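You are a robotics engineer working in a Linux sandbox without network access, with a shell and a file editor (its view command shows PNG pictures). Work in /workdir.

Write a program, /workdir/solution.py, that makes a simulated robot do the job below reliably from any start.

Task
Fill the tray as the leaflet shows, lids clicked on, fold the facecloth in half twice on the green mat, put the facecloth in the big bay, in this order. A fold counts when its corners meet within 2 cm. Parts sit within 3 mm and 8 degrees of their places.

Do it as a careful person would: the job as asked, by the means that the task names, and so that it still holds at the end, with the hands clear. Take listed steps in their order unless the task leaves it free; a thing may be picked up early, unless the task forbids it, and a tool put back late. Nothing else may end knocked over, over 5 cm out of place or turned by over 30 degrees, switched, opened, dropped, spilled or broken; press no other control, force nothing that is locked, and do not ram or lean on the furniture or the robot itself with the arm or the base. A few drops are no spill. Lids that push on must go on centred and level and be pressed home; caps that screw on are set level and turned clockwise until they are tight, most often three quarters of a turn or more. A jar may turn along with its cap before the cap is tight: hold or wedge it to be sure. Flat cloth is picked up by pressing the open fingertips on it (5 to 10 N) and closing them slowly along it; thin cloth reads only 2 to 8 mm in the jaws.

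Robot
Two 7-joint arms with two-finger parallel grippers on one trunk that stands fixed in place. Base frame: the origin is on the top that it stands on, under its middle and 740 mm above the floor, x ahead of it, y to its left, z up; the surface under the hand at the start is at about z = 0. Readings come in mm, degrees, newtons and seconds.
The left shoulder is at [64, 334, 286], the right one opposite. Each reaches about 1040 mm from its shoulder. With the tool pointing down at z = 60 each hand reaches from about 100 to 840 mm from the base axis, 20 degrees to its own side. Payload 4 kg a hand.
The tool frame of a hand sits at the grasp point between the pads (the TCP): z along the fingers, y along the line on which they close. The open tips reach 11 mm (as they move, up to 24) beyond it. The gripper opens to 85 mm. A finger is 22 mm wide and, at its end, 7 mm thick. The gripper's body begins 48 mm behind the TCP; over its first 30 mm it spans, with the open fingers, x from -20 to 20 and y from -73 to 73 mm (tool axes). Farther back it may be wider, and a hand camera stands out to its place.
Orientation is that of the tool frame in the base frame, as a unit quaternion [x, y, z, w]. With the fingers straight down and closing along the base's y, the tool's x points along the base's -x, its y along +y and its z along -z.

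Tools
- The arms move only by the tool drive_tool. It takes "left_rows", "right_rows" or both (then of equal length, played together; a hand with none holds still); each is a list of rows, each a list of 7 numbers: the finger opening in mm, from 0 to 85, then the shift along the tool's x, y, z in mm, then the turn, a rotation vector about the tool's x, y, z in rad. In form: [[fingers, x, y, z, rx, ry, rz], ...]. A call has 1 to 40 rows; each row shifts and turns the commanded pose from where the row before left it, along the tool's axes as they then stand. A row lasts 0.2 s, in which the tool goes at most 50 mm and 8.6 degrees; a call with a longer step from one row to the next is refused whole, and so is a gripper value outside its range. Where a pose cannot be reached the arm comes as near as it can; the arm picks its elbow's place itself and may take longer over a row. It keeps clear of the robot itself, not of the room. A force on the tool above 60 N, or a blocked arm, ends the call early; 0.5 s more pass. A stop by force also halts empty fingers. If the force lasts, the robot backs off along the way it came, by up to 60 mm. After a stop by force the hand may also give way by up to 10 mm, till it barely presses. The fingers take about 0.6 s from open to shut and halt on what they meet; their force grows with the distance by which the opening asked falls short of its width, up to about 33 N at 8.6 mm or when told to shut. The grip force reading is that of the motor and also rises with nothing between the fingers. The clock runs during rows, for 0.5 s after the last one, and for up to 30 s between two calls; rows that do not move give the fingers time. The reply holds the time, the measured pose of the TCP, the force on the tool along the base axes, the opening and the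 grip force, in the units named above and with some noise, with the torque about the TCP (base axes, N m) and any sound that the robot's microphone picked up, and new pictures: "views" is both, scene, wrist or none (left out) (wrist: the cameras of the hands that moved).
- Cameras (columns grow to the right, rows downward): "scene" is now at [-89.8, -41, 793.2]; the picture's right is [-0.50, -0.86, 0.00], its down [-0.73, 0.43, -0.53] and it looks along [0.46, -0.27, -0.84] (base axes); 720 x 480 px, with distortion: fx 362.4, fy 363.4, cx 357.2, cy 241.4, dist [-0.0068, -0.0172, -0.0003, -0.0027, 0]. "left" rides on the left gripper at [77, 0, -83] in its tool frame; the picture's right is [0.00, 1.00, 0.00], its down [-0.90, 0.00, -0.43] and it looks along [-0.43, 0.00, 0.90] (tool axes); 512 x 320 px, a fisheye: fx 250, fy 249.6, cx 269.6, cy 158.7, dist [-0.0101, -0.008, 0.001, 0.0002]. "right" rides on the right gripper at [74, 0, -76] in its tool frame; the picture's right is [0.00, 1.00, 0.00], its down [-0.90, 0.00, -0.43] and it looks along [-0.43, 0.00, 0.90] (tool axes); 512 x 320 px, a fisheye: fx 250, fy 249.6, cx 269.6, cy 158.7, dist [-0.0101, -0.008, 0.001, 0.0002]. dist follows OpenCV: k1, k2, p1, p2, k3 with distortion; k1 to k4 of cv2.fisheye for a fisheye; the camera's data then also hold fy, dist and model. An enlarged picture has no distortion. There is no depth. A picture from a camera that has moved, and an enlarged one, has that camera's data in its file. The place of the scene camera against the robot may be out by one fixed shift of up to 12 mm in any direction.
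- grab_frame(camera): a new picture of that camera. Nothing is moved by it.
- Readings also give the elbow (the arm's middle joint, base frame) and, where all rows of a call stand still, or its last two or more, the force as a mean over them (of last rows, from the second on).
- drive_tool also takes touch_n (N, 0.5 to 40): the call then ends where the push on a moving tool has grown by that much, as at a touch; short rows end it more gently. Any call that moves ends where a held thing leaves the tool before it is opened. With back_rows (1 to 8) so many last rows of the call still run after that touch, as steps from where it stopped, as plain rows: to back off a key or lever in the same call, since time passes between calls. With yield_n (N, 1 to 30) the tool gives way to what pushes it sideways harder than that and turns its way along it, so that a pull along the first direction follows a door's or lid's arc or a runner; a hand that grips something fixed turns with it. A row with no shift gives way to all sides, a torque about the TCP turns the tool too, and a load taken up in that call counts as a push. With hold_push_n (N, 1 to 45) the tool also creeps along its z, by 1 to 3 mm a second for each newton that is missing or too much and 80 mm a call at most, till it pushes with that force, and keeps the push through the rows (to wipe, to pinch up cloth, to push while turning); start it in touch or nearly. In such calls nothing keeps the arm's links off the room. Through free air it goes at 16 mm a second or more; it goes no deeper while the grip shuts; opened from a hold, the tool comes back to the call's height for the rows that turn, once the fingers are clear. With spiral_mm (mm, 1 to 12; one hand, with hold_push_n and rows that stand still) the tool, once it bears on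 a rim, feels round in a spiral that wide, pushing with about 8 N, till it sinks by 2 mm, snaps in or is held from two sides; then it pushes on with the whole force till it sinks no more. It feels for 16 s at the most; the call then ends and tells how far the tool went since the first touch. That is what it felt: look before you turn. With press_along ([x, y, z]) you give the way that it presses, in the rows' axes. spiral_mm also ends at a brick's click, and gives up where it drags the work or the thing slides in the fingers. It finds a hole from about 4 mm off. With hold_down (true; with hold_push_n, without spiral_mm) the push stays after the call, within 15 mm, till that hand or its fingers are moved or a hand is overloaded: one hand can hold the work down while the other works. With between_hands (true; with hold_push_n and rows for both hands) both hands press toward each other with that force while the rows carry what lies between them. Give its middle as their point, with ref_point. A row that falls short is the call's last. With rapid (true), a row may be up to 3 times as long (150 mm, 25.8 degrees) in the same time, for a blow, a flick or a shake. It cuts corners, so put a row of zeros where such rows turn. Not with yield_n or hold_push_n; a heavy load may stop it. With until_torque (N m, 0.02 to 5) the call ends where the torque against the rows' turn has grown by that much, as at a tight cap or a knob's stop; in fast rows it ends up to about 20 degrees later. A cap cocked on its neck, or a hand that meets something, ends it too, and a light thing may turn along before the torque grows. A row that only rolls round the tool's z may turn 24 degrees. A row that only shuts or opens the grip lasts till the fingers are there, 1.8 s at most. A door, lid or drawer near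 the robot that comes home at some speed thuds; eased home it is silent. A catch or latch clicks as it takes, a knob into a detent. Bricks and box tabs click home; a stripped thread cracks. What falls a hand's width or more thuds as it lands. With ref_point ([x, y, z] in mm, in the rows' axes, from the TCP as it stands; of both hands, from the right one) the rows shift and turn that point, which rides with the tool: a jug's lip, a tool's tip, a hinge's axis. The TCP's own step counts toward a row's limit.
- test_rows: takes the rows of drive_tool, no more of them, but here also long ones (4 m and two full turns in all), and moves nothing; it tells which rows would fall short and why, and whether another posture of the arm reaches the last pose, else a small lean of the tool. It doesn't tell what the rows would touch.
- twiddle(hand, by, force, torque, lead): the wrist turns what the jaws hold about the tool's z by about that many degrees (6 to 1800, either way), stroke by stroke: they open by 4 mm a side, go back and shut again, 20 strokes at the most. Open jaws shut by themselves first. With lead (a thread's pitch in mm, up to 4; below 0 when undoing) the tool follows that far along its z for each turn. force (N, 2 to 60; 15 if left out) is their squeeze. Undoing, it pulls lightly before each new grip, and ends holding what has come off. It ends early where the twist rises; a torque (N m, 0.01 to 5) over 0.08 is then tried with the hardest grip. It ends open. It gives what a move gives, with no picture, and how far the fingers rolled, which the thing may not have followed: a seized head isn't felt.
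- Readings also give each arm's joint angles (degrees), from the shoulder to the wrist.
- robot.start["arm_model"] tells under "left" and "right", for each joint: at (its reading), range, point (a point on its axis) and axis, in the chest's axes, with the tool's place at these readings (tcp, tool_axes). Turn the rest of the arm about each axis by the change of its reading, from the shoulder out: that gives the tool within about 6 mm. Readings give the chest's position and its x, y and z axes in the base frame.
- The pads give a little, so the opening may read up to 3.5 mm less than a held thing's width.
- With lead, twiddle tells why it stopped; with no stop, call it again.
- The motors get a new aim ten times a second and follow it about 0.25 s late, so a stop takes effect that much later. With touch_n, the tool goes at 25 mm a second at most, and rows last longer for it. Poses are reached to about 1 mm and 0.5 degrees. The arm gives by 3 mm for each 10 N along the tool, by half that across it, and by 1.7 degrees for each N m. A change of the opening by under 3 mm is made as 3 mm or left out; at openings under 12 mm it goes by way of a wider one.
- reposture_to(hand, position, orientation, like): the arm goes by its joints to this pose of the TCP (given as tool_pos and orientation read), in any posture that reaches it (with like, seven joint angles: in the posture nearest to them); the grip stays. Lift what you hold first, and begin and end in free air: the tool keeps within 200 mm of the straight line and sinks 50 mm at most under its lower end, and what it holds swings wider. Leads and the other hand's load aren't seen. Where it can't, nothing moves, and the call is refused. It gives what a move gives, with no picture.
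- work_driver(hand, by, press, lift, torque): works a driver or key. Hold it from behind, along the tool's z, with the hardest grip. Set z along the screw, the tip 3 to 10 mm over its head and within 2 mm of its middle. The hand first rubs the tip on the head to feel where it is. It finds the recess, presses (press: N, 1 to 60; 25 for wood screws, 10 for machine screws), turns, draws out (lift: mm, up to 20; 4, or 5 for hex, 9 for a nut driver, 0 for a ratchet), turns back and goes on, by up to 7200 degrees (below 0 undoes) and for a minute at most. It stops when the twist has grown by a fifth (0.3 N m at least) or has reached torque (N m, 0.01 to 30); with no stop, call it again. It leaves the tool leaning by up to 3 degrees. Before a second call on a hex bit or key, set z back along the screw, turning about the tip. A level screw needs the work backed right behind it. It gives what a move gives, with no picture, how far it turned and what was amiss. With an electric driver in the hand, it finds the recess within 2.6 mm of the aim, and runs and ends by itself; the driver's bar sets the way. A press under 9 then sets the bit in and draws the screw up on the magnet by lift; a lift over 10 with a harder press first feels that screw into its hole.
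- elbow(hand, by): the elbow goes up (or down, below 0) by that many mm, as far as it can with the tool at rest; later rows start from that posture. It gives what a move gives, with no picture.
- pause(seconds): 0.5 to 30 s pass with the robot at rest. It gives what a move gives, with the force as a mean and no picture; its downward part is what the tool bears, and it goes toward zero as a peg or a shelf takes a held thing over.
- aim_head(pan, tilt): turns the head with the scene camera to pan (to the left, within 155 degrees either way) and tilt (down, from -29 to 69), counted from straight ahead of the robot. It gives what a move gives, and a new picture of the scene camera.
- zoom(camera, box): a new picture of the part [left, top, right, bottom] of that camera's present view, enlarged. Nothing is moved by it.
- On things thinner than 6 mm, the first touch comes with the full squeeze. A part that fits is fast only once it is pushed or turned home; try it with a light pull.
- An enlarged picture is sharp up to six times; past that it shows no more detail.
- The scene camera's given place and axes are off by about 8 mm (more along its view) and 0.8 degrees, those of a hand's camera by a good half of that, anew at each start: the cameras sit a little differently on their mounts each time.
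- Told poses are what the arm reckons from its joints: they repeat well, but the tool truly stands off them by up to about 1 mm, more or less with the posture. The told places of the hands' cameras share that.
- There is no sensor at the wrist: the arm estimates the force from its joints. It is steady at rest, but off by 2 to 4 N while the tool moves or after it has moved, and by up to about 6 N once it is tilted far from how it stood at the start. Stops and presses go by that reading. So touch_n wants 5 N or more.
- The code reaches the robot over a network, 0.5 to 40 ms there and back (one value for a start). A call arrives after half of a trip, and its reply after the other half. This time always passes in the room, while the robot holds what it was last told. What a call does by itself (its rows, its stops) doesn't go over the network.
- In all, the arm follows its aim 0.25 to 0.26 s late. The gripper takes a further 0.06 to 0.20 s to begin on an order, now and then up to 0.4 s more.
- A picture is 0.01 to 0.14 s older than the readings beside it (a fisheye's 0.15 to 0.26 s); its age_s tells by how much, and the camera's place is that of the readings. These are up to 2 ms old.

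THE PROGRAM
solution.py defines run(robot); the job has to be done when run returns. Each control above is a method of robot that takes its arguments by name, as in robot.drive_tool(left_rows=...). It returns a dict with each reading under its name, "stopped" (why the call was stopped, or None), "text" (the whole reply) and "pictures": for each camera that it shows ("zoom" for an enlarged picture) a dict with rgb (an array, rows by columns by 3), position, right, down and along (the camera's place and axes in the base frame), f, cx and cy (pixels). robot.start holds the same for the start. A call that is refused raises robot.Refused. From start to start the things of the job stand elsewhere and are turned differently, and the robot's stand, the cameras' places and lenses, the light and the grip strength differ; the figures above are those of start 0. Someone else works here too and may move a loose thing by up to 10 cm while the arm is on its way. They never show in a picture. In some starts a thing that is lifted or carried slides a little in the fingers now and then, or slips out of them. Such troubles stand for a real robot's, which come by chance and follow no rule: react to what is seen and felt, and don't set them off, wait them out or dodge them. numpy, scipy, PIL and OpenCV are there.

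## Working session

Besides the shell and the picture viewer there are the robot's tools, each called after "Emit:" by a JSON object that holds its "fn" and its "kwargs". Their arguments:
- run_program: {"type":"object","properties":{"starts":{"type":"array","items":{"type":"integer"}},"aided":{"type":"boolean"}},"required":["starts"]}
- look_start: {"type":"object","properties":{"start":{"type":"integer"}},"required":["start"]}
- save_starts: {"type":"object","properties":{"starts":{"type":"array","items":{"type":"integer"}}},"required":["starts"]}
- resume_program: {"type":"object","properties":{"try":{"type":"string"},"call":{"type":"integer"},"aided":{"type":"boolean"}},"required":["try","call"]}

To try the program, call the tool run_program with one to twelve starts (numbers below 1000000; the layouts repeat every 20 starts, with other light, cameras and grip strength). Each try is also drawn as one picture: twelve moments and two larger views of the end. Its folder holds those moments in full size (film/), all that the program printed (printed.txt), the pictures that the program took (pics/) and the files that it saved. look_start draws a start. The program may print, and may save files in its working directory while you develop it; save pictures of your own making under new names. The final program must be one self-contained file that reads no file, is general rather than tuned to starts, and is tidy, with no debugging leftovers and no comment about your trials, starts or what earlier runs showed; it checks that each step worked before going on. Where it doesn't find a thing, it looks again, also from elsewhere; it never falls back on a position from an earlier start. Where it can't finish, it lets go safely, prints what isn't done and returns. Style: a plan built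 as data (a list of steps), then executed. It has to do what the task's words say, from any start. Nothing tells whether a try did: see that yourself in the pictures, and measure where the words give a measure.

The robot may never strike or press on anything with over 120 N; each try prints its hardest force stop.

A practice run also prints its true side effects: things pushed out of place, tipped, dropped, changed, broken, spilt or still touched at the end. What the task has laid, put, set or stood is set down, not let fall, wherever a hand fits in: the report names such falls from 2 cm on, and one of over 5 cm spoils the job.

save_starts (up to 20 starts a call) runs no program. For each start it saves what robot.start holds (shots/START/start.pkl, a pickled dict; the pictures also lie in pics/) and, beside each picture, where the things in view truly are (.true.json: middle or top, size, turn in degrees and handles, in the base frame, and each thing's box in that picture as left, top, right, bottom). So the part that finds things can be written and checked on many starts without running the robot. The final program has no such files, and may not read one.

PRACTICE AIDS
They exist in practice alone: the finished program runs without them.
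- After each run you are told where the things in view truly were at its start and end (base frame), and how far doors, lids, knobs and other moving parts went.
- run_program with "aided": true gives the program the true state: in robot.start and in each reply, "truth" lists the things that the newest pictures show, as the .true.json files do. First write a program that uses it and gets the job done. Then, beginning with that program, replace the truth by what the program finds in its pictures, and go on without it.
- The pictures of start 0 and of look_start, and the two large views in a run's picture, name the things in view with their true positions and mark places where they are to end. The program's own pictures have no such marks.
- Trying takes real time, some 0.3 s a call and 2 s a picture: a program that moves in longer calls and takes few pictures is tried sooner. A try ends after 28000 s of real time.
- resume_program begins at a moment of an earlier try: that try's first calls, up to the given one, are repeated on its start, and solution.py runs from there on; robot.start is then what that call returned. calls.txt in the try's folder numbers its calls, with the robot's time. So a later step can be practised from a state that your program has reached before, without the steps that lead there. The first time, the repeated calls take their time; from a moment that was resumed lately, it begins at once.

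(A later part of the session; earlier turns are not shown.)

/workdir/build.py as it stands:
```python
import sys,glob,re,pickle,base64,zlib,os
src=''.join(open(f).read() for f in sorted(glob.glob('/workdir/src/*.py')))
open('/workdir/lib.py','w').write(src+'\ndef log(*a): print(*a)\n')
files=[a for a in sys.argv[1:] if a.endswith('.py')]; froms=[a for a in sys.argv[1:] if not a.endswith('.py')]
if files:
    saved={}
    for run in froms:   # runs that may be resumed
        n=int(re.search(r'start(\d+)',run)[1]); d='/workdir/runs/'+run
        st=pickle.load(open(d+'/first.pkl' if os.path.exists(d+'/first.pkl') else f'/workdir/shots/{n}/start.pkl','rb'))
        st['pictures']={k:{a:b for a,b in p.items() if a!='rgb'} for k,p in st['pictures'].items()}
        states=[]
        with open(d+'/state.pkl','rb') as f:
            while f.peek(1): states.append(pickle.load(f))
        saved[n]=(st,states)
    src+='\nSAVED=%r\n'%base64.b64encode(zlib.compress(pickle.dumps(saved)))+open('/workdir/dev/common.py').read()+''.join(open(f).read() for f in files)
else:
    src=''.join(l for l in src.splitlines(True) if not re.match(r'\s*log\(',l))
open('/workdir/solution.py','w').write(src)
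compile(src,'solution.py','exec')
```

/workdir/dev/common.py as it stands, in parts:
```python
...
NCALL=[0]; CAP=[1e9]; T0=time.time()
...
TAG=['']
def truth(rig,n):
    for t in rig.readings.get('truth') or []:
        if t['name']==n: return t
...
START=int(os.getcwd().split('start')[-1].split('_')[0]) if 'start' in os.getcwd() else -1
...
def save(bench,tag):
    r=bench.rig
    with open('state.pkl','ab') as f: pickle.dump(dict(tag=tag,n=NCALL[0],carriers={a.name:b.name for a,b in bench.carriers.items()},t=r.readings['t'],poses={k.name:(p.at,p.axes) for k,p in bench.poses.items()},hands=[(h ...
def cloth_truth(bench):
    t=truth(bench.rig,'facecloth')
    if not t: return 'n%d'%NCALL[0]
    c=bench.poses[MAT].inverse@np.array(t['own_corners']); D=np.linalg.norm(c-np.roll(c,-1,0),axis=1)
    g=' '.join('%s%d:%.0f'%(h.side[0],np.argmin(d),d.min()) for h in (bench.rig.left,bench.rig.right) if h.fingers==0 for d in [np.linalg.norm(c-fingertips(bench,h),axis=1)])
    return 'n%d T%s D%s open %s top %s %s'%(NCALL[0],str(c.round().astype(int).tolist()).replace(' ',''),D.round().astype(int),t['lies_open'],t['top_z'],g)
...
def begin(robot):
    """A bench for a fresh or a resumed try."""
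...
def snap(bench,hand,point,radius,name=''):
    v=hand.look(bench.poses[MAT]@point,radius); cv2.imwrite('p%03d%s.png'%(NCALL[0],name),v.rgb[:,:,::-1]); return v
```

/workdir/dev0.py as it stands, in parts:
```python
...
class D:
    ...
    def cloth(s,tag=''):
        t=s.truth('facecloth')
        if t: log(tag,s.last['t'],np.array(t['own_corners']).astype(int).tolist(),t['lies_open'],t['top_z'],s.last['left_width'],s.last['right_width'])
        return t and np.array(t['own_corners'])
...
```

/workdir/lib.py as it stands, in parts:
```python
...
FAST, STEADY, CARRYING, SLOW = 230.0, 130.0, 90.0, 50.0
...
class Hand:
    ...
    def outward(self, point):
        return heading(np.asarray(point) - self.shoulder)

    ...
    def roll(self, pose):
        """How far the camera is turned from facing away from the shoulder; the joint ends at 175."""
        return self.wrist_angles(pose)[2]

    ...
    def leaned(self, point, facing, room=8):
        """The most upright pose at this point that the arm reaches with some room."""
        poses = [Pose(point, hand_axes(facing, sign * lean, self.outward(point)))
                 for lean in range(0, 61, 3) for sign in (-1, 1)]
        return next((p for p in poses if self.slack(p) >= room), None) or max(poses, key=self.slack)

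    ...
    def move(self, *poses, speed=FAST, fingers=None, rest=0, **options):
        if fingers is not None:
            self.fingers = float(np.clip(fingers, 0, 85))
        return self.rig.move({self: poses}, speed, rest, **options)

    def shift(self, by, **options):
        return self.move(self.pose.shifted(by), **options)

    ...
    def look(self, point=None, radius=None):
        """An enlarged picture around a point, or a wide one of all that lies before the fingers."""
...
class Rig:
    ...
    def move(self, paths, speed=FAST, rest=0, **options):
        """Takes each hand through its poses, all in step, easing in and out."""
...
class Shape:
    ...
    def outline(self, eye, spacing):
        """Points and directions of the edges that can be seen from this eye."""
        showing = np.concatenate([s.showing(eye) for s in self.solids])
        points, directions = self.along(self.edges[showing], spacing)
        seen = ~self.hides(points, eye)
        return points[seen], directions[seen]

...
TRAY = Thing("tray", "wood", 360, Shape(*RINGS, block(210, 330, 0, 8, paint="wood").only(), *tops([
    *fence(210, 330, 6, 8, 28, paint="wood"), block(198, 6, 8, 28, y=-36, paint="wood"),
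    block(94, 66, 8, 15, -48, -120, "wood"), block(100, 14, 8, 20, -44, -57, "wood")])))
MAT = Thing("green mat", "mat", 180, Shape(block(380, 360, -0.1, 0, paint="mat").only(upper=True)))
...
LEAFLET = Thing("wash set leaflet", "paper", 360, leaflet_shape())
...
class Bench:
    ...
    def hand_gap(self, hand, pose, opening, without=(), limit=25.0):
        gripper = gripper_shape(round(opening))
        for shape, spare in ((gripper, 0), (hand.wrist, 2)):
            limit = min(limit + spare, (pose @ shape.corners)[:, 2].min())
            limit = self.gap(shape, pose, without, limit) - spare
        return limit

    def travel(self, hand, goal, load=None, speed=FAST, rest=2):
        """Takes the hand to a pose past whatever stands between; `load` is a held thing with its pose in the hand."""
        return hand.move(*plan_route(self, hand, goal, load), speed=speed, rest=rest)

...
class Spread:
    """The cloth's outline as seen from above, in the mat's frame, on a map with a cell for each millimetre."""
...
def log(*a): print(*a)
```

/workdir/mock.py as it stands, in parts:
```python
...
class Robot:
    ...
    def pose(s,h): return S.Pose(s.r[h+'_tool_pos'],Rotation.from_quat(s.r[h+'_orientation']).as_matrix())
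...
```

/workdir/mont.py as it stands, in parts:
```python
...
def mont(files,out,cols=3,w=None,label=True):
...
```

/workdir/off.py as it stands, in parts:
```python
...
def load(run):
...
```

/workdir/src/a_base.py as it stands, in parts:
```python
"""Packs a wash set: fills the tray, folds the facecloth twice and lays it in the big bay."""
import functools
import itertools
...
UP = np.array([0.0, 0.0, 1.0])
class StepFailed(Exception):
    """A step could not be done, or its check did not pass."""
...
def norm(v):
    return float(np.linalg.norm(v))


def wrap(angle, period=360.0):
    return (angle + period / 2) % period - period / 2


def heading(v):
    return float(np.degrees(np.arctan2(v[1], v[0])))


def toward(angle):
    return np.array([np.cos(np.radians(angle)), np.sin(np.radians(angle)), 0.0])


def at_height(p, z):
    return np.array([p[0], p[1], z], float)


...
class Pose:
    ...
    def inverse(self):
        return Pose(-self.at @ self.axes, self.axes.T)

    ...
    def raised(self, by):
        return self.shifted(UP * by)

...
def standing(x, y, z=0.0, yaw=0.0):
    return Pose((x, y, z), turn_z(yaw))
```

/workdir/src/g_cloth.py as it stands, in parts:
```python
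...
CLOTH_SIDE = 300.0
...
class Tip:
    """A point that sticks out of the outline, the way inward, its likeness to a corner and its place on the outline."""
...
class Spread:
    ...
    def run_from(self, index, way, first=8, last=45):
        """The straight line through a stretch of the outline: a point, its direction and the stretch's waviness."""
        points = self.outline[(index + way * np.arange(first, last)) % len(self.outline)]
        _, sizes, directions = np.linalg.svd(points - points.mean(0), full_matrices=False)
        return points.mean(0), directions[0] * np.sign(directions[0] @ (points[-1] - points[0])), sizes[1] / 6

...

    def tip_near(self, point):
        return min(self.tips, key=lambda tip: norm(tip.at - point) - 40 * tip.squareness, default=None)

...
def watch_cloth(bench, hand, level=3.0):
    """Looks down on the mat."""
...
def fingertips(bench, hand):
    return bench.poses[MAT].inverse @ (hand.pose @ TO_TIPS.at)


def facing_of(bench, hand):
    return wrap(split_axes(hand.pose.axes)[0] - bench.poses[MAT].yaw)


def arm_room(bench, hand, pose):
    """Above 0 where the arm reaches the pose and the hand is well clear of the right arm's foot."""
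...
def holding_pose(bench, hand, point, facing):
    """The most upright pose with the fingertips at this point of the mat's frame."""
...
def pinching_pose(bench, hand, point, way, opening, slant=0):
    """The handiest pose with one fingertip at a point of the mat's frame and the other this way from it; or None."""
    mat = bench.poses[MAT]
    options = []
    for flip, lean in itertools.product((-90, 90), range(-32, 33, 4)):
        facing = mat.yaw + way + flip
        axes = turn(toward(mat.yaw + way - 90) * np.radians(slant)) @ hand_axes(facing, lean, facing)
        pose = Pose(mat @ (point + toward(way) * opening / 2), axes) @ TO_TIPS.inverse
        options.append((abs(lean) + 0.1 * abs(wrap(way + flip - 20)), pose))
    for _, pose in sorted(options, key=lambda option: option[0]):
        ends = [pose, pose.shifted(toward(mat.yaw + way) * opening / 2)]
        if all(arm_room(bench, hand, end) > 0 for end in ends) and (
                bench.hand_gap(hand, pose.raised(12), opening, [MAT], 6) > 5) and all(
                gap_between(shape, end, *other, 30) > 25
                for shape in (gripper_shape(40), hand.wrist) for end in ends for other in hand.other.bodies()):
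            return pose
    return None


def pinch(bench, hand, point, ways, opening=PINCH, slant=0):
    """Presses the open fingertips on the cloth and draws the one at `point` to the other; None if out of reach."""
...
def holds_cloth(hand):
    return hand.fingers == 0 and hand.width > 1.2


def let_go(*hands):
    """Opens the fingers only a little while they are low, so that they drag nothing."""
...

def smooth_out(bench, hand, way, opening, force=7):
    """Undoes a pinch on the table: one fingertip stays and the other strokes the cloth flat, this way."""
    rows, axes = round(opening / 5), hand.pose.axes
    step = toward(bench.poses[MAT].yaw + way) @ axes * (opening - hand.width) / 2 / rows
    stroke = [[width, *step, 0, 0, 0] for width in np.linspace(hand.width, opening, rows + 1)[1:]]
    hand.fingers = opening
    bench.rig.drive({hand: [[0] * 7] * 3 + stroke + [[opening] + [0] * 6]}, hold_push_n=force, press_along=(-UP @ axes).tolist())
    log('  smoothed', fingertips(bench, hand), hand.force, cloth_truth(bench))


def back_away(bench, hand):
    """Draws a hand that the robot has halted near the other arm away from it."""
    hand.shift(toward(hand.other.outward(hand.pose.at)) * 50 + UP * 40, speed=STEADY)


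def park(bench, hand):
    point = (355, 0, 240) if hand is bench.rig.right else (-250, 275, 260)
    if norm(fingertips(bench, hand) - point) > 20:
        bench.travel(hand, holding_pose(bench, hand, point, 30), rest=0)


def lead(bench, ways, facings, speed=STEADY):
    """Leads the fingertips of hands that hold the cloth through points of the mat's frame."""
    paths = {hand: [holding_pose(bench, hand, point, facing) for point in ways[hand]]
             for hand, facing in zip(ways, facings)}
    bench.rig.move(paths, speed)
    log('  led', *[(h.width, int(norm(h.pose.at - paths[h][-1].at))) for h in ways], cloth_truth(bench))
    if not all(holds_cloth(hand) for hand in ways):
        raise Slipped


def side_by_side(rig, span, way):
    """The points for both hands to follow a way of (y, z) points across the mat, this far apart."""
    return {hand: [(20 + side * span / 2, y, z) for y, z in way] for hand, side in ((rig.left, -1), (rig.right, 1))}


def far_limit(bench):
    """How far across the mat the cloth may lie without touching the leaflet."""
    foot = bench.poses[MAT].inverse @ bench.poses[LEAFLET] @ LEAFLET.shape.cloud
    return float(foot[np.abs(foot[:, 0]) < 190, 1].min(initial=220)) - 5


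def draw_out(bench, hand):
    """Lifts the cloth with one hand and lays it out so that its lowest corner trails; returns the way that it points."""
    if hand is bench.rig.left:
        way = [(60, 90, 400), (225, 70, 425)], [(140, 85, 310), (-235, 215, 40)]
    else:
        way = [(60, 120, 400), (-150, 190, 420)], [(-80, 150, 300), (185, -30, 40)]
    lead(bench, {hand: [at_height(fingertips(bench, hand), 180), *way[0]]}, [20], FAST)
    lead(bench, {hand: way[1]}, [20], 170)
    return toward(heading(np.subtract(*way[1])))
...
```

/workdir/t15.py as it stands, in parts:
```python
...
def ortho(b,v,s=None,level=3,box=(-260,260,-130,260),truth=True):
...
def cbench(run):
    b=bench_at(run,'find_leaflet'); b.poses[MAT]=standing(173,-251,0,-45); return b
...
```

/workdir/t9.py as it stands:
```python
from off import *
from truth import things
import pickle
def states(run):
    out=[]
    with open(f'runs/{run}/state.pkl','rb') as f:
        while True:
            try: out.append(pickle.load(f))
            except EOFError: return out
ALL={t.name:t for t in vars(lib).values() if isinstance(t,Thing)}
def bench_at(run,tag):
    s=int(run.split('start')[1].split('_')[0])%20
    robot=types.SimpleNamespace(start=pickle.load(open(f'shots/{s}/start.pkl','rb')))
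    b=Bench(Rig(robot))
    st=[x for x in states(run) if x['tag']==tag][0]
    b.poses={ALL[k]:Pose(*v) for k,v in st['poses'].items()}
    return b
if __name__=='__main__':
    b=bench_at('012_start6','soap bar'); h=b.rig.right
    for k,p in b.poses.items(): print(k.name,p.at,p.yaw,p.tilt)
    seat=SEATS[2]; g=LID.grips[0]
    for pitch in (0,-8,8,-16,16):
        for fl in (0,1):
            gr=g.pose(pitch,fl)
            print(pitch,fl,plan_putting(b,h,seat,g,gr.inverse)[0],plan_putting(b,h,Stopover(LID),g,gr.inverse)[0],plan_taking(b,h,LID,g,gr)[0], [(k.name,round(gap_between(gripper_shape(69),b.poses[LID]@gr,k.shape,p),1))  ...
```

```bash
cd /workdir && python3 cl.py 017_start{0,1,3,4,5,7,9,12,15,17,18} | cut -c1-200; cat > t17.py <<'E'
from t15 import *
ims=[]
for n in (0,1,2,3,4,5,7,9,12,15,17,18):
    run=f'017_start{n}'; b=cbench(run)
    vs=[v for v in load(run) if v.tag=='first_fold']
    if vs: ims.append(ortho(b,vs[0],Spread(b,[vs[0]]),box=(-200,160,-150,150)))
mont(ims,'v/m.png',4,400)
E
python3 t17.py
```

```text
== 017_start0 
 see38 .24 PL w14.7 0:31 > >  | see45 .33 PR w3.9 2:26 lay194 > > guard 
 see54 .18 guard  | see59 .19 guard PL w3.9 1:97 > > 
 see68 .4 PR w9.6 3:16 lay245 > > guard  | see77 .31 guard 
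 see81 .31 PL w7.2 1:21 lay170 > >  | see90 .4 PR w8.7 3:113 lay200 > > guard 
 see99 .26 guard  | see101 .26 guard 
 see103 .26 guard  | see108 .28 guard 
 see110 .28 guard  | see112 .28 guard 
 see114 .28 guard  | see116 .28 guard 
 see118 .28 raise StepFailed("the first fold did not come right") <run_path>.StepFailed: the first fold did not come right END 280.8 1324.23
== 017_start1 
 see27 .24 PL w8.0 0:33 > >  | see34 .42 PR w4.0 2:28 lay260 > > 
 see43 .37 PL w4.8 3:7 lay170 > >  | see52 .48 PR w8.0 0:9 lay170 > > 
 see61 .54 PR w6.4 3:19 lay261 > > STOP 69 stopped in row 3 (left hand): the arm was blocked (a guard  | see70 .35 guard 
 see72 .35 guard  | see76 .35 
 see81 .37 PL w14.1 2:8 > >  | see88 .23 
 see90 .23  | see92 .23 
 see97 .26 PL w6.7 3:21 > >  | see104 .48 PR w8.0 3:23 lay278 > > guard 
 see113 .5 guard PL w4.0 1:14 lay284 # 120 left  row 7 (row 7: the arm would meet the robot's body; short by 3.0 mm and 2.0 deg # 121 left  row 1 (row 1: the arm would meet the robot's body; short by 
== 017_start3 
 see28 .23 PL w8.4 0:23 > >  | see35 .41 PR w4.8 2:19 lay255 > > STOP 43 stopped in row 3 (left hand): the arm was blocked (a guard # 43 the right upper arm leant on something, up to 6 N : 
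 see44 .49 guard  | see48 .49 PL w9.1 1:16 lay179 > > 
 see57 .4 guard PR w7.2 2:25 lay184 > >  | see68 .43 guard PR w3.1 2:13 lay205 > > 
 see79 .52 PL w6.5 0:18 lay298 > >  | see88 .33 PL w7.9 1:15 lay175 > > guard 
 see97 .3 PL w7.7 0:21 lay251 > >  | see106 .21 PR w7.7 2:67 lay321 > > 
 see115 .34 PR w2.9 2:34 lay173 > >  | see124 .43 PL w6.5 3:20 lay179 > > 
 see133 .69 guard PR w10.1 2:60 lay180 > > if time.time()-T0>CAP[0]: raise TimeoutError TimeoutError END 409.9 2410.24
== 017_start4 
 see28 .23 PL w10.8 0:25 > >  | see35 .42 PR w6.3 2:30 lay238 > > guard 
 see44 .52 STOP 45 stopped in row 1 (left hand): the arm was blocked (a guard  | see48 .52 PL w6.6 1:18 lay170 > > 
 see57 .52 PR w8.8 3:18 lay195 > >  | see66 .27 PR w8.8 2:18 lay179 > > 
 see75 .27  | see77 .27 
 see79 .27  | see84 .29 PL w3.5 3:35 > > 
 see91 .55 PR w7.3 1:21 lay321 > >  | see100 .54 
 see105 .55  | see107 .55 
 see109 .55  | see111 .55 
 see113 .55  | see115 .55 raise StepFailed("the first fold did not come right") <run_path>.StepFailed: the first fold did not come right END 293.9 1358.87
== 017_start5 
 see27 .24 PL w8.1 2:26 > >  | see34 .24 PR w7.8 3:38 lay170 > > 
 see43 .24 PL w8.1 2:35 lay178 > >  | see52 .21 PR w10.4 0:18 lay196 > > 
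 see61 .21 PR w11.1 0:9 lay199 > >  | see70 .23 PR w10.4 0:15 lay210 > > 
 see79 .23 PL w7.0 1:15 lay266 > >  | see90 .26 
 see95 .28 PL w6.3 0:25 > >  | see102 .33 PR w4.8 1:28 lay238 STOP 106 stopped in row 11 (left hand): the arm was blocked  # 106 the left upper arm leant on something, up to 64 N : >short247short282 g
 see111 .26 PL w8.5 0:59 lay214 guard >short216short194 guard >short270short246 guard guard  | see120 .33 STOP 121 stopped in row 4 (left hand): the arm was blocked ( # 121 the left forearm leant on s
== 017_start7 
 see27 .23 PL w11.0 2:27 > >  | see34 .23 PR w7.6 3:39 lay170 > > 
 see43 .25 PL w11.0 2:14 lay170 > >  | see52 .26 
 see54 .26  | see56 .26 
 see61 .27 PL w0.8 3:46  | see68 .28 PL w0.0 3:46 guard 
 see75 .27 PL w4.9 1:14 > >  | see82 .5 PR w7.6 0:19 lay261 > > STOP 90 stopped in row 3 (left hand): the arm was blocked (a guard # 90 the right upper arm leant on something, up to 4 N : 
 see91 .54 guard PL w3.4 2:18 lay316 > >  | see102 .54 
 see107 .56 PL w3.4 2:16 PR w4.6 3:18 > > half half > over  | see125 .47 box [24.5 135.5 0.] 0.0 [309. 145.] 0.93 first_fold 125 327.2 1646.27 PL w9.5 2:4 > half > over 
 see136 .24 box [107.2 136. 0.] -6.87 [153.2 150.] 0.88 second_fold 136 349.2 1804.09 PR w12.9 2:34 > hung > stowed 148 n148 T[[180,153,3],[381,106,41],[412,61,11],[191,148,4]] D[ stow_cloth 148 377.3
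== 017_start9 
 see27 .22 PL w12.2 0:20 > >  | see34 .44 PR w10.8 2:19 lay246 > > STOP 42 stopped in row 3 (left hand): the arm was blocked (a guard # 42 the right upper arm leant on something, up to 8 N : 
 see43 .45 guard PL w11.9 0:48 lay290 # 49 left  row 11 (row 11: the arm would meet the robot's body; short by 8.0 mm and 6.0 de # 50 left  row 1 (row 1: the arm would meet the robot's body; short by 
 see65 .27 PL w8.8 2:23 lay170 > >  | see74 .2 PR w6.6 0:29 lay170 > > 
 see83 .3 PL w6.6 1:44 lay170 > >  | see92 .64 PR w5.9 3:20 lay236 > > 
 see101 .42 PL w11.5 2:22 lay170 > >  | see110 .72 
 see115 .73 PL w6.3 1:20 PR w5.9 0:18 > > half half > over  | see133 .47 box [13.8 113.2 0.] -1.25 [310.4 139.1] 0.95 first_fold 133 375.4 2182.1 PL w10.5 1:41 > half > over 
 see144 .24 box [102.5 114.5 0.] 0.0 [171. 143.] 0.87 second_fold 144 397.4 2336.37 PR w15.7 0:21 if time.time()-T0>CAP[0]: raise TimeoutError TimeoutError END 409.5 2412.57
== 017_start12 
 see37 .24 PL w8.0 1:17 > >  | see44 .15 
 see46 .15  | see48 .15 
 see53 .19 PL w8.0 3:31 > >  | see60 .22 PR w4.9 0:29 lay170 > > 
 see69 .3 PL w3.8 1:20 lay170 >short9 >  | see78 .83 
 see83 .91 PL w3.8 2:19 PR w4.5 3:16 > > half half > over  | see101 .49 box [22.5 133.7 0.] 0.59 [306.3 145.6] 0.94 first_fold 101 263.8 1109.42 PL w8.0 2:48 > half > over 
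 see112 .25 box [78.9 144.1 0.] -1.45 [149.9 169.3] 0.8 second_fold 112 286.3 1295.7 PR w8.4 2:34 > hung > stowed 124 n124 T[[137,197,10],[326,149,28],[328,97,37],[160,160,13]]  stow_cloth 124 313.4 1
== 017_start15 
 see28 .24 PL w8.0 0:31 > >  | see35 .35 PR w8.0 2:23 lay246 > > 
 see44 .42 PR w6.7 1:23 lay170 > >  | see53 .54 
 see58 .56 PL w6.4 3:18 PR w7.0 2:4 > > half half > over  | see76 .46 box [24. 98.5 0.] 0.0 [318. 149.] 0.89 first_fold 76 199.9 828.96 PL w9.9 3:27 > half > over 
 see87 .25 box [94.9 120.6 0.] -1.4 [158.1 188.8] 0.73 second_fold 87 221.8 931.84 raise StepFailed("the folded facecloth was not caught") <run_path>.StepFailed: the folded facecloth was not caught EN
== 017_start17 
 see28 .23 PL w12.0 0:25 > >  | see35 .41 
 see40 .45 PL w4.0 2:38 >short7 >  | see47 .4 PR w8.8 0:24 lay253 > > 
 see56 .39 PR w7.2 3:43 lay225 > > STOP 64 stopped in row 3 (left hand): the arm was blocked (a guard  | see65 .35 guard 
 see67 .35 guard  | see71 .35 
 see76 .36 PL w4.4 0:76 > >  | see83 .34 PR w4.4 2:20 lay244 > > guard 
 see92 .48 guard  | see96 .48 PL w4.4 1:20 lay176 > > 
 see105 .74 PR w4.0 0:17 lay201 guard >short323short275 >  | see114 .43 PL w8.8 3:32 lay170 >short13short16 STOP 120 stopped in row 19 (right hand): the arm was blocked # 120 the right upper arm leant
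 see124 .37 guard PL w8.8 1:70 lay178 > >  | see135 .26 PL w7.2 2:4 lay170 > > raise StepFailed("the facecloth could not be spread") <run_path>.StepFailed: the facecloth could not be spread END 389.6 
== 017_start18 
 see28 .21 PL w9.5 0:25 > >  | see35 .4 
 see40 .44 PL w8.5 2:27 > >  | see47 .4 
 see52 .43 PL w4.5 0:19 >short7 >  | see59 .48 PR w4.0 2:19 lay305 > > STOP 66 stopped in row 3 (left hand): the arm was blocked (h STOP 67 stopped in row 3 (right hand): the arm was blocked ( guard 
 see68 .47 guard  | see72 .47 PL w8.5 3:12 lay175 > > 
 see81 .29 PL w7.2 0:28 lay224 > >  | see90 .28 PL w8.5 3:84 lay174 > > 
 see99 .24  | see101 .24 
 see103 .24  | see108 .25 PL w12.5 3:52 > > 
 see115 .29 PR w6.5 2:22 lay199 > >  | see124 .32 PL w8.0 1:17 lay174 > > raise StepFailed("the facecloth could not be spread") <run_path>.StepFailed: the facecloth could not be spread END 356.2 2037.
```

View /workdir/v/m.png

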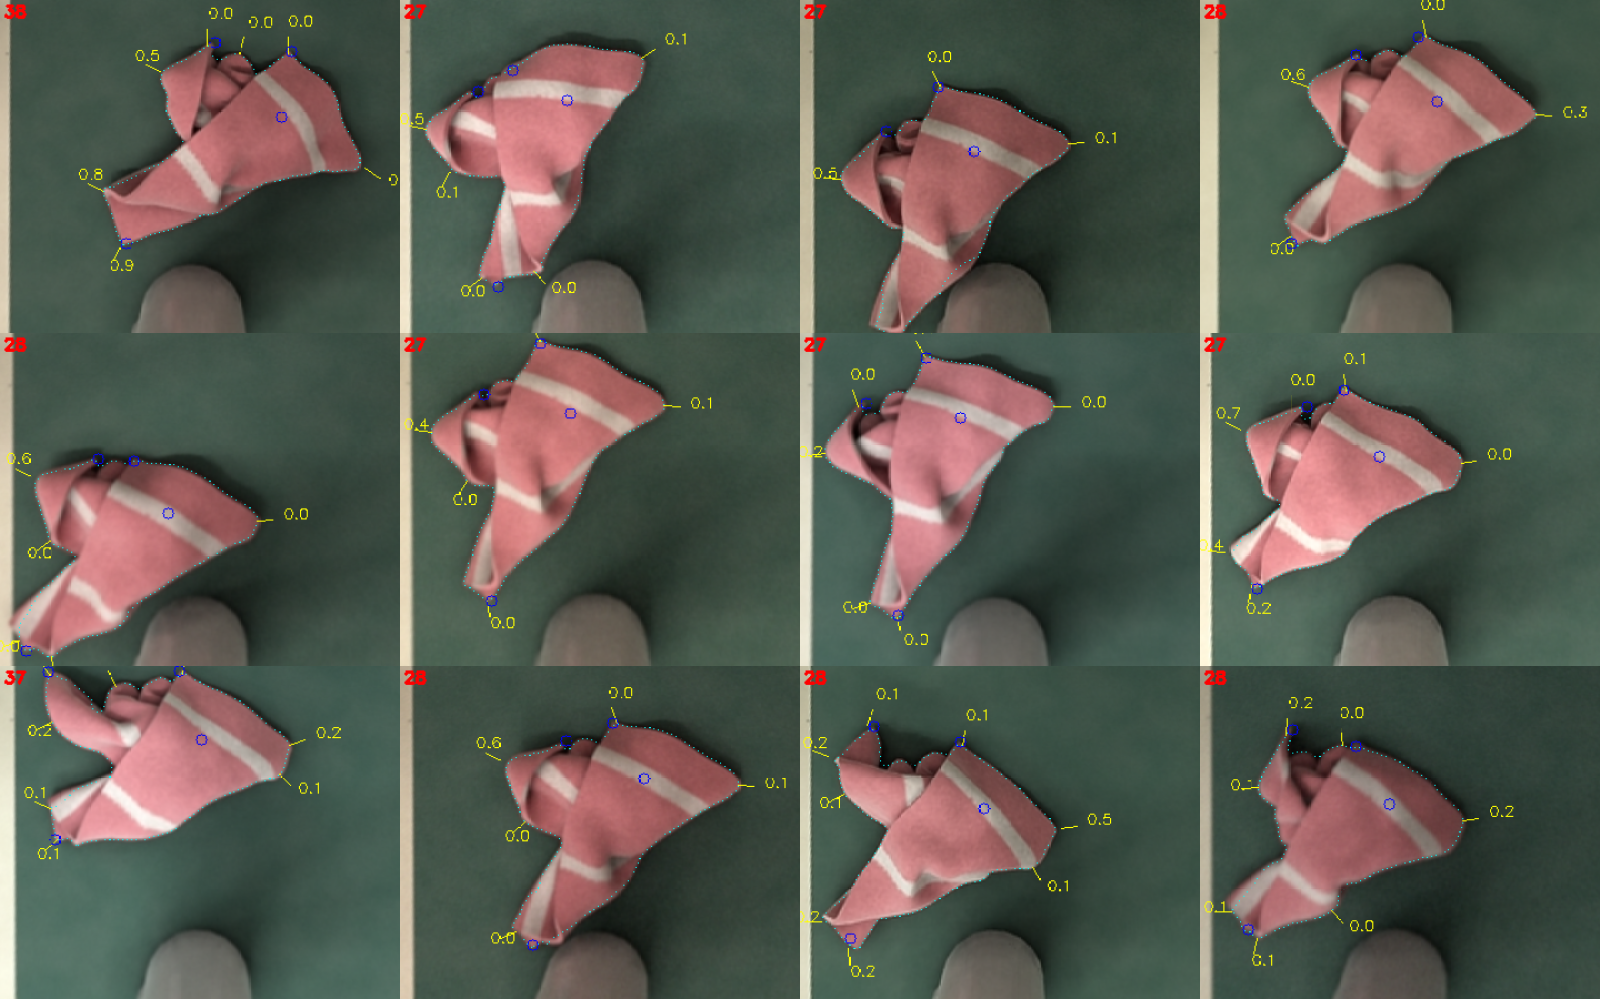

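```bash
cd /workdir && python3 t15.py 4 017_start0:45 017_start1:34,104 017_start2:50 017_start3:35 017_start4:35,91 017_start7:82 017_start9:34 017_start15:35 017_start17:40,47,83 017_start18:40,52,59
```

```text
(no output)
```

View /workdir/v/m.png

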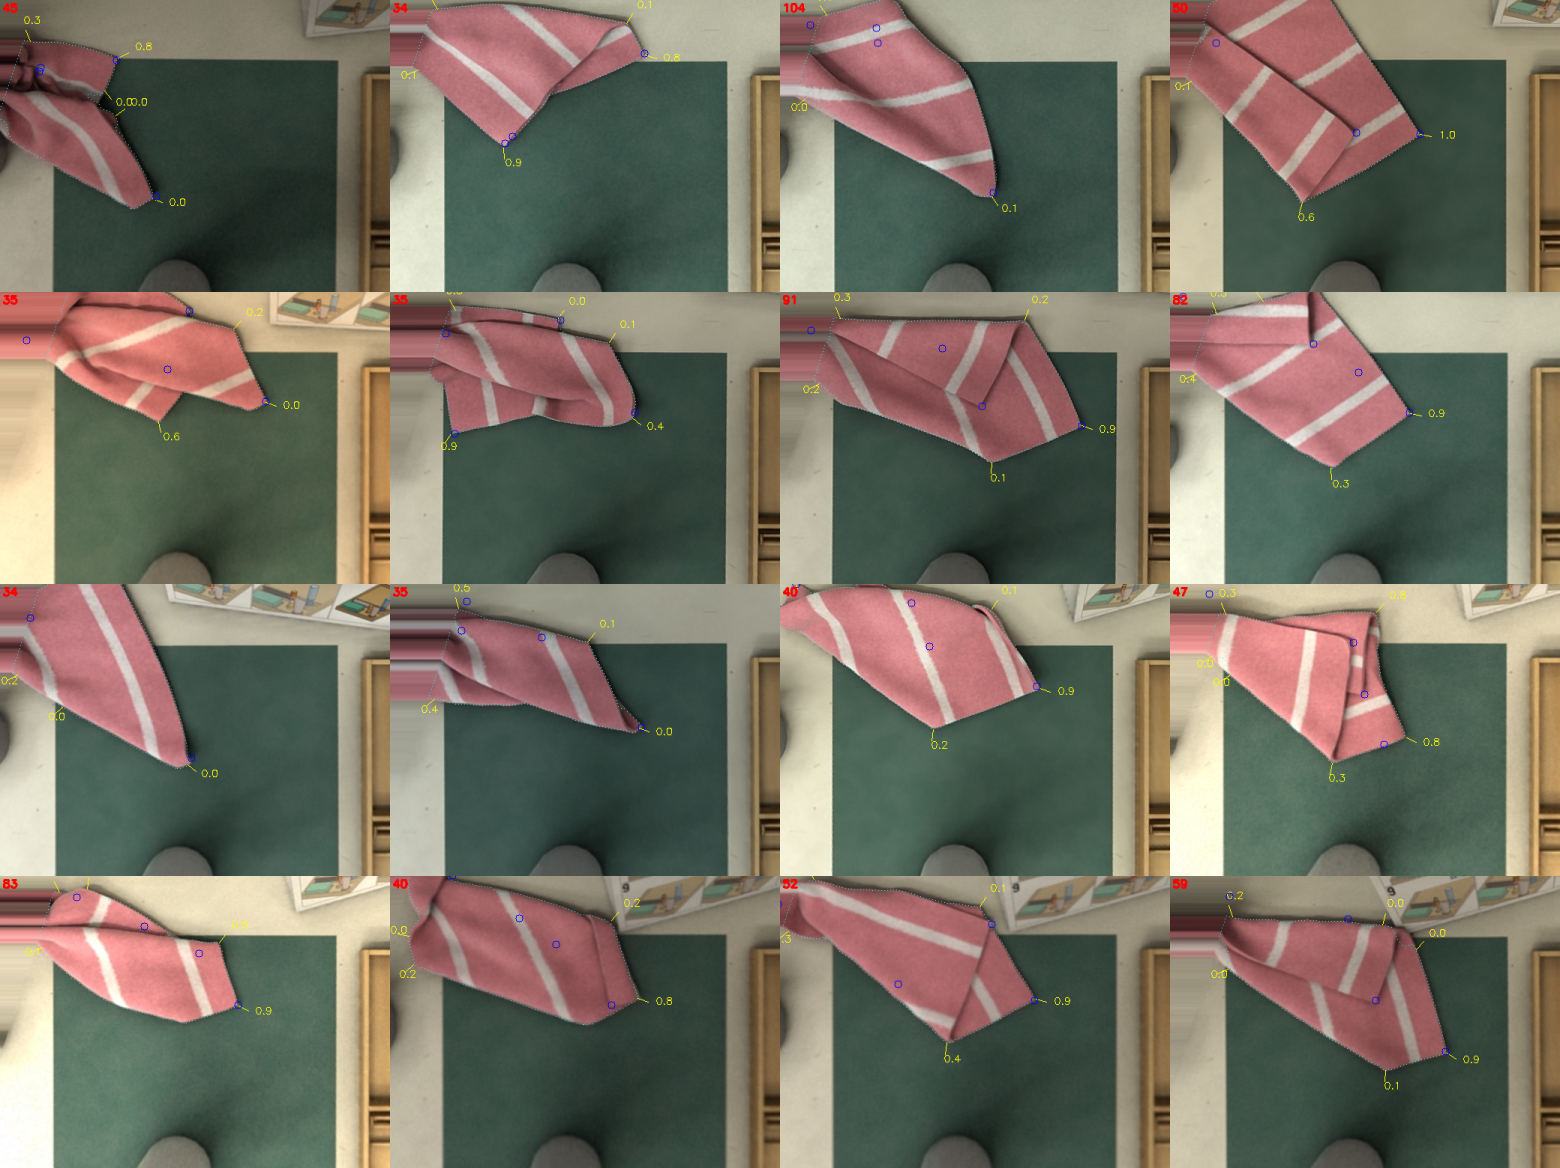

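```bash
cd /workdir && cp src/g_cloth.py g_cloth_old.py && grep -n "class Slipped" -A2 src/*.py; python3 - <<'E'
s=open('src/g_cloth.py').read()
head=s[:s.index('def smooth_out')]
head=head.replace('''    def tip_near(self, point):''','''    def trailing(self, way):
        """The tips, first those that lie farthest this way."""
        return sorted(self.tips, key=lambda tip: -tip.at @ toward(way) - 25 * tip.squareness)

    def beside(self, tip, distance):
        """The two points of the outline at this distance from a tip, the far one first."""
        points = []
        for mark in np.array([tip.mark - distance, tip.mark + distance]) % self.marks[-1]:
            index = np.searchsorted(self.marks, mark)
            points.append(Tip(self.outline[index], toward(heading(self.run_from(index, 1, -20, 20)[1]) - 90), 0, mark))
        return sorted(points, key=lambda point: -point.at[1])

    def tip_near(self, point):''')
head=head.replace('''        if all(arm_room(bench, hand, end) > 0 for end in ends) and (
                bench.hand_gap(hand, pose.raised(12), opening, [MAT], 6) > 5) and all(
''','''        if all(arm_room(bench, hand, end) > 0 for end in ends) and all(
                bench.hand_gap(hand, pose.raised(12), width, [MAT], 6) > 5 for width in (opening, opening / 2, 0)) and all(
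''')
tail='''def back_away(bench, hand):
    """Draws a hand that the robot has halted near the other arm away from it."""
    hand.shift(toward(hand.other.outward(hand.pose.at)) * 50 + UP * 40, speed=STEADY)


def park(bench, hand):
    point = (355, 0, 240) if hand is bench.rig.right else (-250, 275, 260)
    if norm(fingertips(bench, hand) - point) > 20:
        bench.travel(hand, holding_pose(bench, hand, point, 30), rest=0)


def lead(bench, ways, facings, speed=STEADY, **options):
    """Leads the fingertips of hands that hold the cloth through points of the mat's frame."""
    paths = {hand: [holding_pose(bench, hand, point, facing) for point in ways[hand]]
             for hand, facing in zip(ways, facings)}
    bench.rig.move(paths, speed, **options)
    log('  led', *[(h.width, int(norm(h.pose.at - paths[h][-1].at))) for h in ways], cloth_truth(bench))
    if not all(holds_cloth(hand) for hand in ways):
        raise Slipped


def side_by_side(rig, span, way, frame=standing(20, 0)):
    """The points for both hands to follow a way of (y, z) points across the mat, this far apart."""
    return {hand: frame @ [(side * span / 2, y, z) for y, z in way] for hand, side in ((rig.left, -1), (rig.right, 1))}


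def hand_line(bench):
    return fingertips(bench, bench.rig.right) - fingertips(bench, bench.rig.left)


def far_limit(bench):
    """How far across the mat the cloth may lie without touching the leaflet."""
    foot = bench.poses[MAT].inverse @ bench.poses[LEAFLET] @ LEAFLET.shape.cloud
    return float(foot[np.abs(foot[:, 0]) < 190, 1].min(initial=210)) - 5


def draw_out(bench, hand):
    """Lifts the cloth with one hand and lays it out so that its lowest corner trails; returns the way that it points."""
    if hand is bench.rig.left:
        lift, way = [(60, 90, 400), (225, 70, 425)], [(140, 85, 310), (-235, 215, 40)]
    else:
        lift, way = [(20, 100, 410), (-110, 150, 410)], [(110, 30, 235), (190, -10, 90)]
    lead(bench, {hand: [at_height(fingertips(bench, hand), 180), *lift]}, [20], FAST)
    lead(bench, {hand: way}, [20], 180)
    return heading(np.subtract(*way))


def hang_between(bench, span, facings, across, height):
    """Lifts the cloth with both hands till it hangs free at this place across the mat."""
    ways = side_by_side(bench.rig, span, [(0.5 * across + 45, 315), (across, 305), (across, height)])
    lead(bench, {hand: [at_height(fingertips(bench, hand), 150), *way] for hand, way in ways.items()}, facings, 170)


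def lay_out(bench):
    """Draws the cloth taut between both hands and lays it toward the robot, so that its lowest corners trail."""
    rig, line, far = bench.rig, hand_line(bench), far_limit(bench)
    span = float(np.clip(norm(line) - 4, 170, 320))
    facings = [np.clip(wrap(facing_of(bench, hand) - heading(line)), *limits)
               for hand, limits in ((rig.left, (-90, 90)), (rig.right, (-60, 30)))]
    if span < 215:
        facings[0] = np.copysign(90, facings[0])
    hang_between(bench, span, facings, far, 285)
    lead(bench, side_by_side(rig, 335, [(far, 285)]), facings, SLOW, touch_n=5)
    log('  lay', span, norm(hand_line(bench)), facings, rig.left.force, rig.right.force)
    span = max(norm(hand_line(bench)) - 16, 170)
    lead(bench, side_by_side(rig, span, [(far - 15, 270), (-10, 115)]), facings, 180)


def pinch_tip(bench, hand, tips):
    """Pinches the first of these tips that the hand reaches; tells whether it then holds the cloth."""
    for tip in tips:
        side = np.copysign(1, wrap(heading(fingertips(bench, hand.other) - tip.at) - heading(tip.inward)))
        caught = pinch(bench, hand, tip.at + tip.inward * 17, heading(tip.inward) + side * np.array([42, -42, 20, -20, 0]))
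        if caught is not None:
            return caught
    return False


def take_corner(bench):
    """Gets one of the cloth's own corners into the right hand: the one that trails when the left draws it out."""
    left, right, way = bench.rig.left, bench.rig.right, 150
    for _ in range(7):
        park(bench, right)
        if not pinch_tip(bench, left, watch_cloth(bench, left).trailing(way)):
            way += 80
            continue
        way = draw_out(bench, left)
        caught = any(pinch_tip(bench, right, watch_cloth(bench, right).trailing(way)[:1]) for _ in range(2))
        let_go(left)
        park(bench, left)
        if caught:
            return
    raise StepFailed("no corner of the facecloth could be caught")


def open_cloth(bench):
    """The right hand keeps a corner; the left takes an edge, then the corner that trails, till the far hem lies bare."""
    left, right = bench.rig.left, bench.rig.right
    take_corner(bench)
    way, by_edge = draw_out(bench, right), True
    for _ in range(4):
        spread = watch_cloth(bench, left)
        tips = spread.trailing(way)
        if not tips or spread.hem() and not by_edge:
            break
        if pinch_tip(bench, left, spread.beside(tips[0], 100) if by_edge else tips[:2]):
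            lay_out(bench)
            let_go(left)
            way, by_edge = 70, False
    let_go(right)


def put_cloth_down(bench):
    """After a slip: lays out what one hand still holds."""
    for hand in sorted((bench.rig.left, bench.rig.right), key=holds_cloth):
        if holds_cloth(hand):
            with contextlib.suppress(Slipped):
                draw_out(bench, hand)
        if hand.fingers == 0:
            let_go(hand)
        park(bench, hand)


def take_hem(bench, corners, inset, opening=44, slant=0):
    """Pinches a hem at both corners; tells whether both hands hold it."""
    for hand, corner, other in zip((bench.rig.left, bench.rig.right), corners, corners[::-1]):
        side = np.copysign(1, wrap(heading(corner.inward) - heading(other.at - corner.at)))
        way = heading(corner.inward) + side * 45
        point = corner.at + toward(way) * inset + toward(way - side * 90) * 16
        if not pinch(bench, hand, point, [way, way - side * 20], opening, slant):
            if holds_cloth(hand.other):
                let_go(hand.other)
            return False
    return True


def lay_away(bench):
    """Lays a held hem down on the far side, so that the other one lies bare on the near side."""
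    rig, span, far = bench.rig, norm(hand_line(bench)) + 2, far_limit(bench) - 25
    hang_between(bench, span, (0, 0), -10, 264)
    lead(bench, side_by_side(rig, span, [(far, 257 - 0.7 * far), (far, 80)]), (0, 0), 180)
    let_go(rig.left, rig.right)


def fold_hem_over(bench):
    """Lays half of the cloth down and brings the held corners onto the other two; tells whether it got there."""
    rig, hands = bench.rig, (bench.rig.left, bench.rig.right)
    span, far = norm(hand_line(bench)) + 2, min(far_limit(bench), 180)
    hang_between(bench, span, (0, 0), far, 277)
    flaps = true_flaps(bench)
    lead(bench, side_by_side(rig, span, [(-10, 128)]), (0, 0), 180)
    ends = []
    for hand, side in zip(hands, (-1, 1)):
        expected = np.array([20 + side * CLOTH_SIDE / 2, far - 15, 0])
        spread = Spread(bench, [hand.look(bench.poses[MAT] @ (expected - [side * 25, 25, 0]), 120)])
        ends.append(spread.tip_near(expected))
    log('  half', [end and end.at for end in ends])
    if not all(ends) or abs(norm(ends[1].at - ends[0].at) - CLOTH_SIDE) > 12 or min(e.at[1] for e in ends) < far - 60:
        lead(bench, side_by_side(rig, span, [(-15, 80)]), (0, 0))
        let_go(*hands)
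        return False
    hem = standing(*(ends[0].at + ends[1].at) / 2, heading(ends[1].at - ends[0].at))
    lead(bench, side_by_side(rig, span, [(-130, 102), (-85, 62), (-62, 30)], hem), [hem.yaw] * 2, CARRYING)
    log('  over', *[h.look(bench.poses[MAT] @ hem @ [side * 135, -75, 0], 110).n for h, side in zip(hands, (-1, 1))], hem.at, hem.yaw)
    lead(bench, {hand: hem @ [(side * span / 2, -flap - 4, 18)] for hand, side, flap in zip(hands, (-1, 1), flaps)}, [hem.yaw] * 2, CARRYING)
    let_go(*hands)
    return True


def lies_folded(spread, size):
    """Whether the outline is a full rectangle of about this size."""
    found = spread.box()[1]
    log('  box', spread.box()[0].at, spread.box()[0].yaw, found, spread.area / found.prod())
    return np.abs(found - size).max() < 25 and spread.area > 0.85 * found.prod()


def first_fold(bench):
    bare = 0
    for _ in range(14):
        park(bench, bench.rig.right)
        corners = bare and watch_cloth(bench, bench.rig.left).hem(bare)
        log('stage', bare if corners else 0, save(bench, 'stage'))
        try:
            if not corners or not take_hem(bench, corners, *((14,) if bare > 0 else NEAR)):
                open_cloth(bench)
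                bare = 1
            elif bare > 0:
                lay_away(bench)
                bare = -1
            elif fold_hem_over(bench):
                return
            else:
                bare = 1
        except Slipped:
            put_cloth_down(bench)
            bare = 0
    raise StepFailed("the first fold did not come right")
'''
open('src/g_cloth.py','w').write(head+tail)
a=open('src/a_base.py').read()
if 'contextlib' not in a: open('src/a_base.py','w').write(a.replace('import functools','import contextlib\nimport functools'))
E
cat > dev/e13.py <<'E'
NEAR=[(-3,46,2),(0,43,0),(-5,46,4)][START%3]; END2=[(-3,52,5),(11,50,0)][START//3%2]
CAP[0]=2700
def tc(bench):
    t=truth(bench.rig,'facecloth'); return bench.poses[MAT].inverse@np.array(t['own_corners'])
def true_flaps(bench):
    c=tc(bench); out=[]
    for h in (bench.rig.left,bench.rig.right):
        p=fingertips(bench,h); k=c[np.argmin(np.linalg.norm(c-p,axis=1))]; out.append(float(np.clip(29+p[2]-k[2],15,75)))
    log('  flaps',np.array(out)); return out
def look_over(bench,level,size):
    park(bench,bench.rig.right); spread=watch_cloth(bench,bench.rig.left,level); lies_folded(spread,size); snap(bench,bench.rig.left,spread.box()[0].at,size[0]/2+40); return spread
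def settle1(bench,spread):
    rig=bench.rig; hands=L,R=rig.left,rig.right; box,size=spread.box()
    for h,side in zip(hands,(-1,1)): pinch(bench,h,box@[side*118,-size[1]/2-6,0],[box.yaw+90],40,8)
    span=norm(hand_line(bench))
    lead(bench,side_by_side(rig,span,[(-40,50),(20,115)],box),[box.yaw]*2,CARRYING)
    lead(bench,side_by_side(rig,span,[(-20,85),(-70,14)],box),[box.yaw]*2,CARRYING); let_go(*hands)
def fold2(bench,spread):
    rig=bench.rig; hands=L,R=rig.left,rig.right
    box,size=spread.box(); park(bench,L)
    ends=[spread.tip_near(box@[s*size[0]/2,size[1]/2,0]).at for s in (-1,1)]
    hem=standing(*ends[0],heading(ends[1]-ends[0])); n=norm(ends[1]-ends[0]); log('strip',ends)
    pinch(bench,R,hem@[n-END2[0],-60,0],[hem.yaw+180],*END2[1:]); f=facing_of(bench,R); snap(bench,R,fingertips(bench,R),110)
    d=END2[0]-11
    lead(bench,{R:hem@[(n-80-d,-60,50),(n-110,-60,80-d),(150,-60,92-d),(105+d/2,-60,70-d/2),(70+d,-60,34)]},[f],CARRYING); snap(bench,R,hem@[70,-30,20],110)
    let_go(R)
def take_spine(bench,spread):
    R=bench.rig.right; box,size=spread.box(); park(bench,bench.rig.left)
    pinch(bench,R,box@[size[0]/2+8,0,0],[box.yaw+180],46,12); return box
def settle2(bench,spread):
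    R=bench.rig.right; box=take_spine(bench,spread); f=facing_of(bench,R)
    lead(bench,{R:box@[(40,0,40),(20,0,80)]},[f],CARRYING)
    lead(bench,{R:box@[(70,0,50),(120,0,14)]},[f],CARRYING); let_go(R)
def stow(bench,spread):
    R=bench.rig.right; box=take_spine(bench,spread)
    bay=bench.poses[MAT].inverse@bench.poses[TRAY]@standing(0,63,8)
    lead(bench,{R:[box@(60,0,35),*(bay@[(-150,0,45),(-60,0,45),(40,0,42),(58,0,16)])]},[90],CARRYING)
    let_go(R); R.shift(UP*90); log('stowed',cloth_truth(bench)); snap(bench,R,bay.at,130)
def rest(bench):
    def gap(): c=tc(bench)[:,:2]; return np.sort(np.linalg.norm(c-np.roll(c,1,0),axis=1))
    spread=look_over(bench,6,(300,150)); log('FOLD1',gap(),NCALL); save(bench,'fold1')
    if gap()[1]>22: settle1(bench,spread); spread=look_over(bench,6,(300,150)); log('SETTLE1',gap(),NCALL)
    fold2(bench,spread); spread=look_over(bench,10,(150,150)); log('FOLD2',gap(),NCALL)
    if gap()[3]>35: settle2(bench,spread); spread=look_over(bench,10,(150,150)); log('SETTLE2',gap(),NCALL)
    stow(bench,spread); log('STOWED',gap(),NCALL)
def run(robot):
    bench=begin(robot)
    def do(f,*a):
        TAG[0]=f.__name__; r=f(bench,*a); log(f.__name__,NCALL[0],bench.rig.readings['t'],time.time()-T0); save(bench,f.__name__); return r
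    try:
        for f in (find_tray,find_leaflet,post_watcher): do(f)
        h=bench.rig.right; p=bench.poses[TRAY]@[30,0,264]; bench.travel(h,h.leaned(p,h.outward(p)))
        do(find_mat); do(first_fold); do(rest)
    except Exception: log(traceback.format_exc()[-400:])
    log('END',bench.rig.readings['t'],time.time()-T0)
E
python3 build.py dev/e13.py; python3 lint.py; cat m1.py; sed -n 1,60p mock.py
```

```text
src/f_parts.py:127:class Slipped(Exception):
src/f_parts.py-128-    """What the hand held has left it."""
src/f_parts.py-129-
from mock import *
import time
M=S.standing(173,-251,0,-45)
def paint():
    t=S.TAG[0]; n=S.NCALL[0]
    if t=='first_fold': return [M@(S.rectangle(-100,50,0,140,3) if n<32 else S.rectangle(-130,170,-10,140,3))]
    return [M@S.rectangle(-130 if t=='second_fold' and b.rig.left.fingers==0 else 10,170,-10,140,3)]
b=bench_at('015_start18','park_right',paint); b.poses[S.MAT]=M
r=()
for f in (S.first_fold,S.second_fold,S.stow_cloth): S.TAG[0]=f.__name__; r=(f(b,*r),); print(f.__name__,S.NCALL,b.rig.readings['t'],time.time()-S.T0)
b.rig.right.fingers=0; b.rig.right.stay(1); S.put_cloth_down(b)
"""kinematic mock robot for smoke tests; S = the built solution"""
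import pickle,numpy as np,os,cv2,importlib.util
from scipy.spatial.transform import Rotation
os.makedirs('/tmp/mock_start2',exist_ok=True); os.chdir('/tmp/mock_start2')
for f in os.listdir('.'): os.remove(f)
spec=importlib.util.spec_from_file_location('S','/workdir/solution.py'); S=importlib.util.module_from_spec(spec); import sys; sys.modules['S']=S; spec.loader.exec_module(S)
class Robot:
    class Refused(Exception): pass
    def __init__(s,paint=None):
        s.start=pickle.load(open('/workdir/shots/2/start.pkl','rb')); s.r={k:v for k,v in s.start.items() if k.startswith(('left_','right_'))}; s.r.update(t=0,stopped=None); s.paint=paint; s.thick=3
    def pose(s,h): return S.Pose(s.r[h+'_tool_pos'],Rotation.from_quat(s.r[h+'_orientation']).as_matrix())
    def drive_tool(s,**a):
        for h in('left','right'):
            p=s.pose(h)
            for row in a.get(h+'_rows',[]):
                assert S.norm(row[1:4])<=50 and np.degrees(S.norm(row[4:]))<=8.6 and 0<=row[0]<=85,row
                p=p@S.Pose(row[1:4],S.turn(row[4:])); s.r[h+'_width']=max(row[0],s.thick)
            s.r[h+'_tool_pos']=p.at; s.r[h+'_orientation']=Rotation.from_matrix(p.axes).as_quat()
        s.r['t']+=.2*len(a.get('left_rows') or a['right_rows'])+.5
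        return dict(s.r)
    def pause(s,seconds): return dict(s.r)
    def zoom(s,camera,box):
        c=s.pose(camera)@getattr(s.rig,camera).camera; im=np.full((512,512,3),(50,85,70),np.uint8); f=200.
        for poly in s.paint():
            L=c.inverse@poly; cv2.fillPoly(im,[np.int32(L[:,:2]/L[:,2:]*f+256)],(210,110,115))
        return dict(s.r,pictures={'zoom':dict(rgb=im,f=f,cx=256,cy=256,position=c.at,right=c.axes[:,0],down=c.axes[:,1],along=c.axes[:,2])})
def bench_at(run,tag,paint):
    r=Robot(paint); b=S.Bench(S.Rig(r)); r.rig=b.rig; ALL={t.name:t for t in vars(S).values() if isinstance(t,S.Thing)}
    with open(f'/workdir/runs/{run}/state.pkl','rb') as f:
        while (st:=pickle.load(f))['tag']!=tag: pass
    b.poses.update({ALL[k]:S.Pose(*v) for k,v in st['poses'].items()}); return b
```

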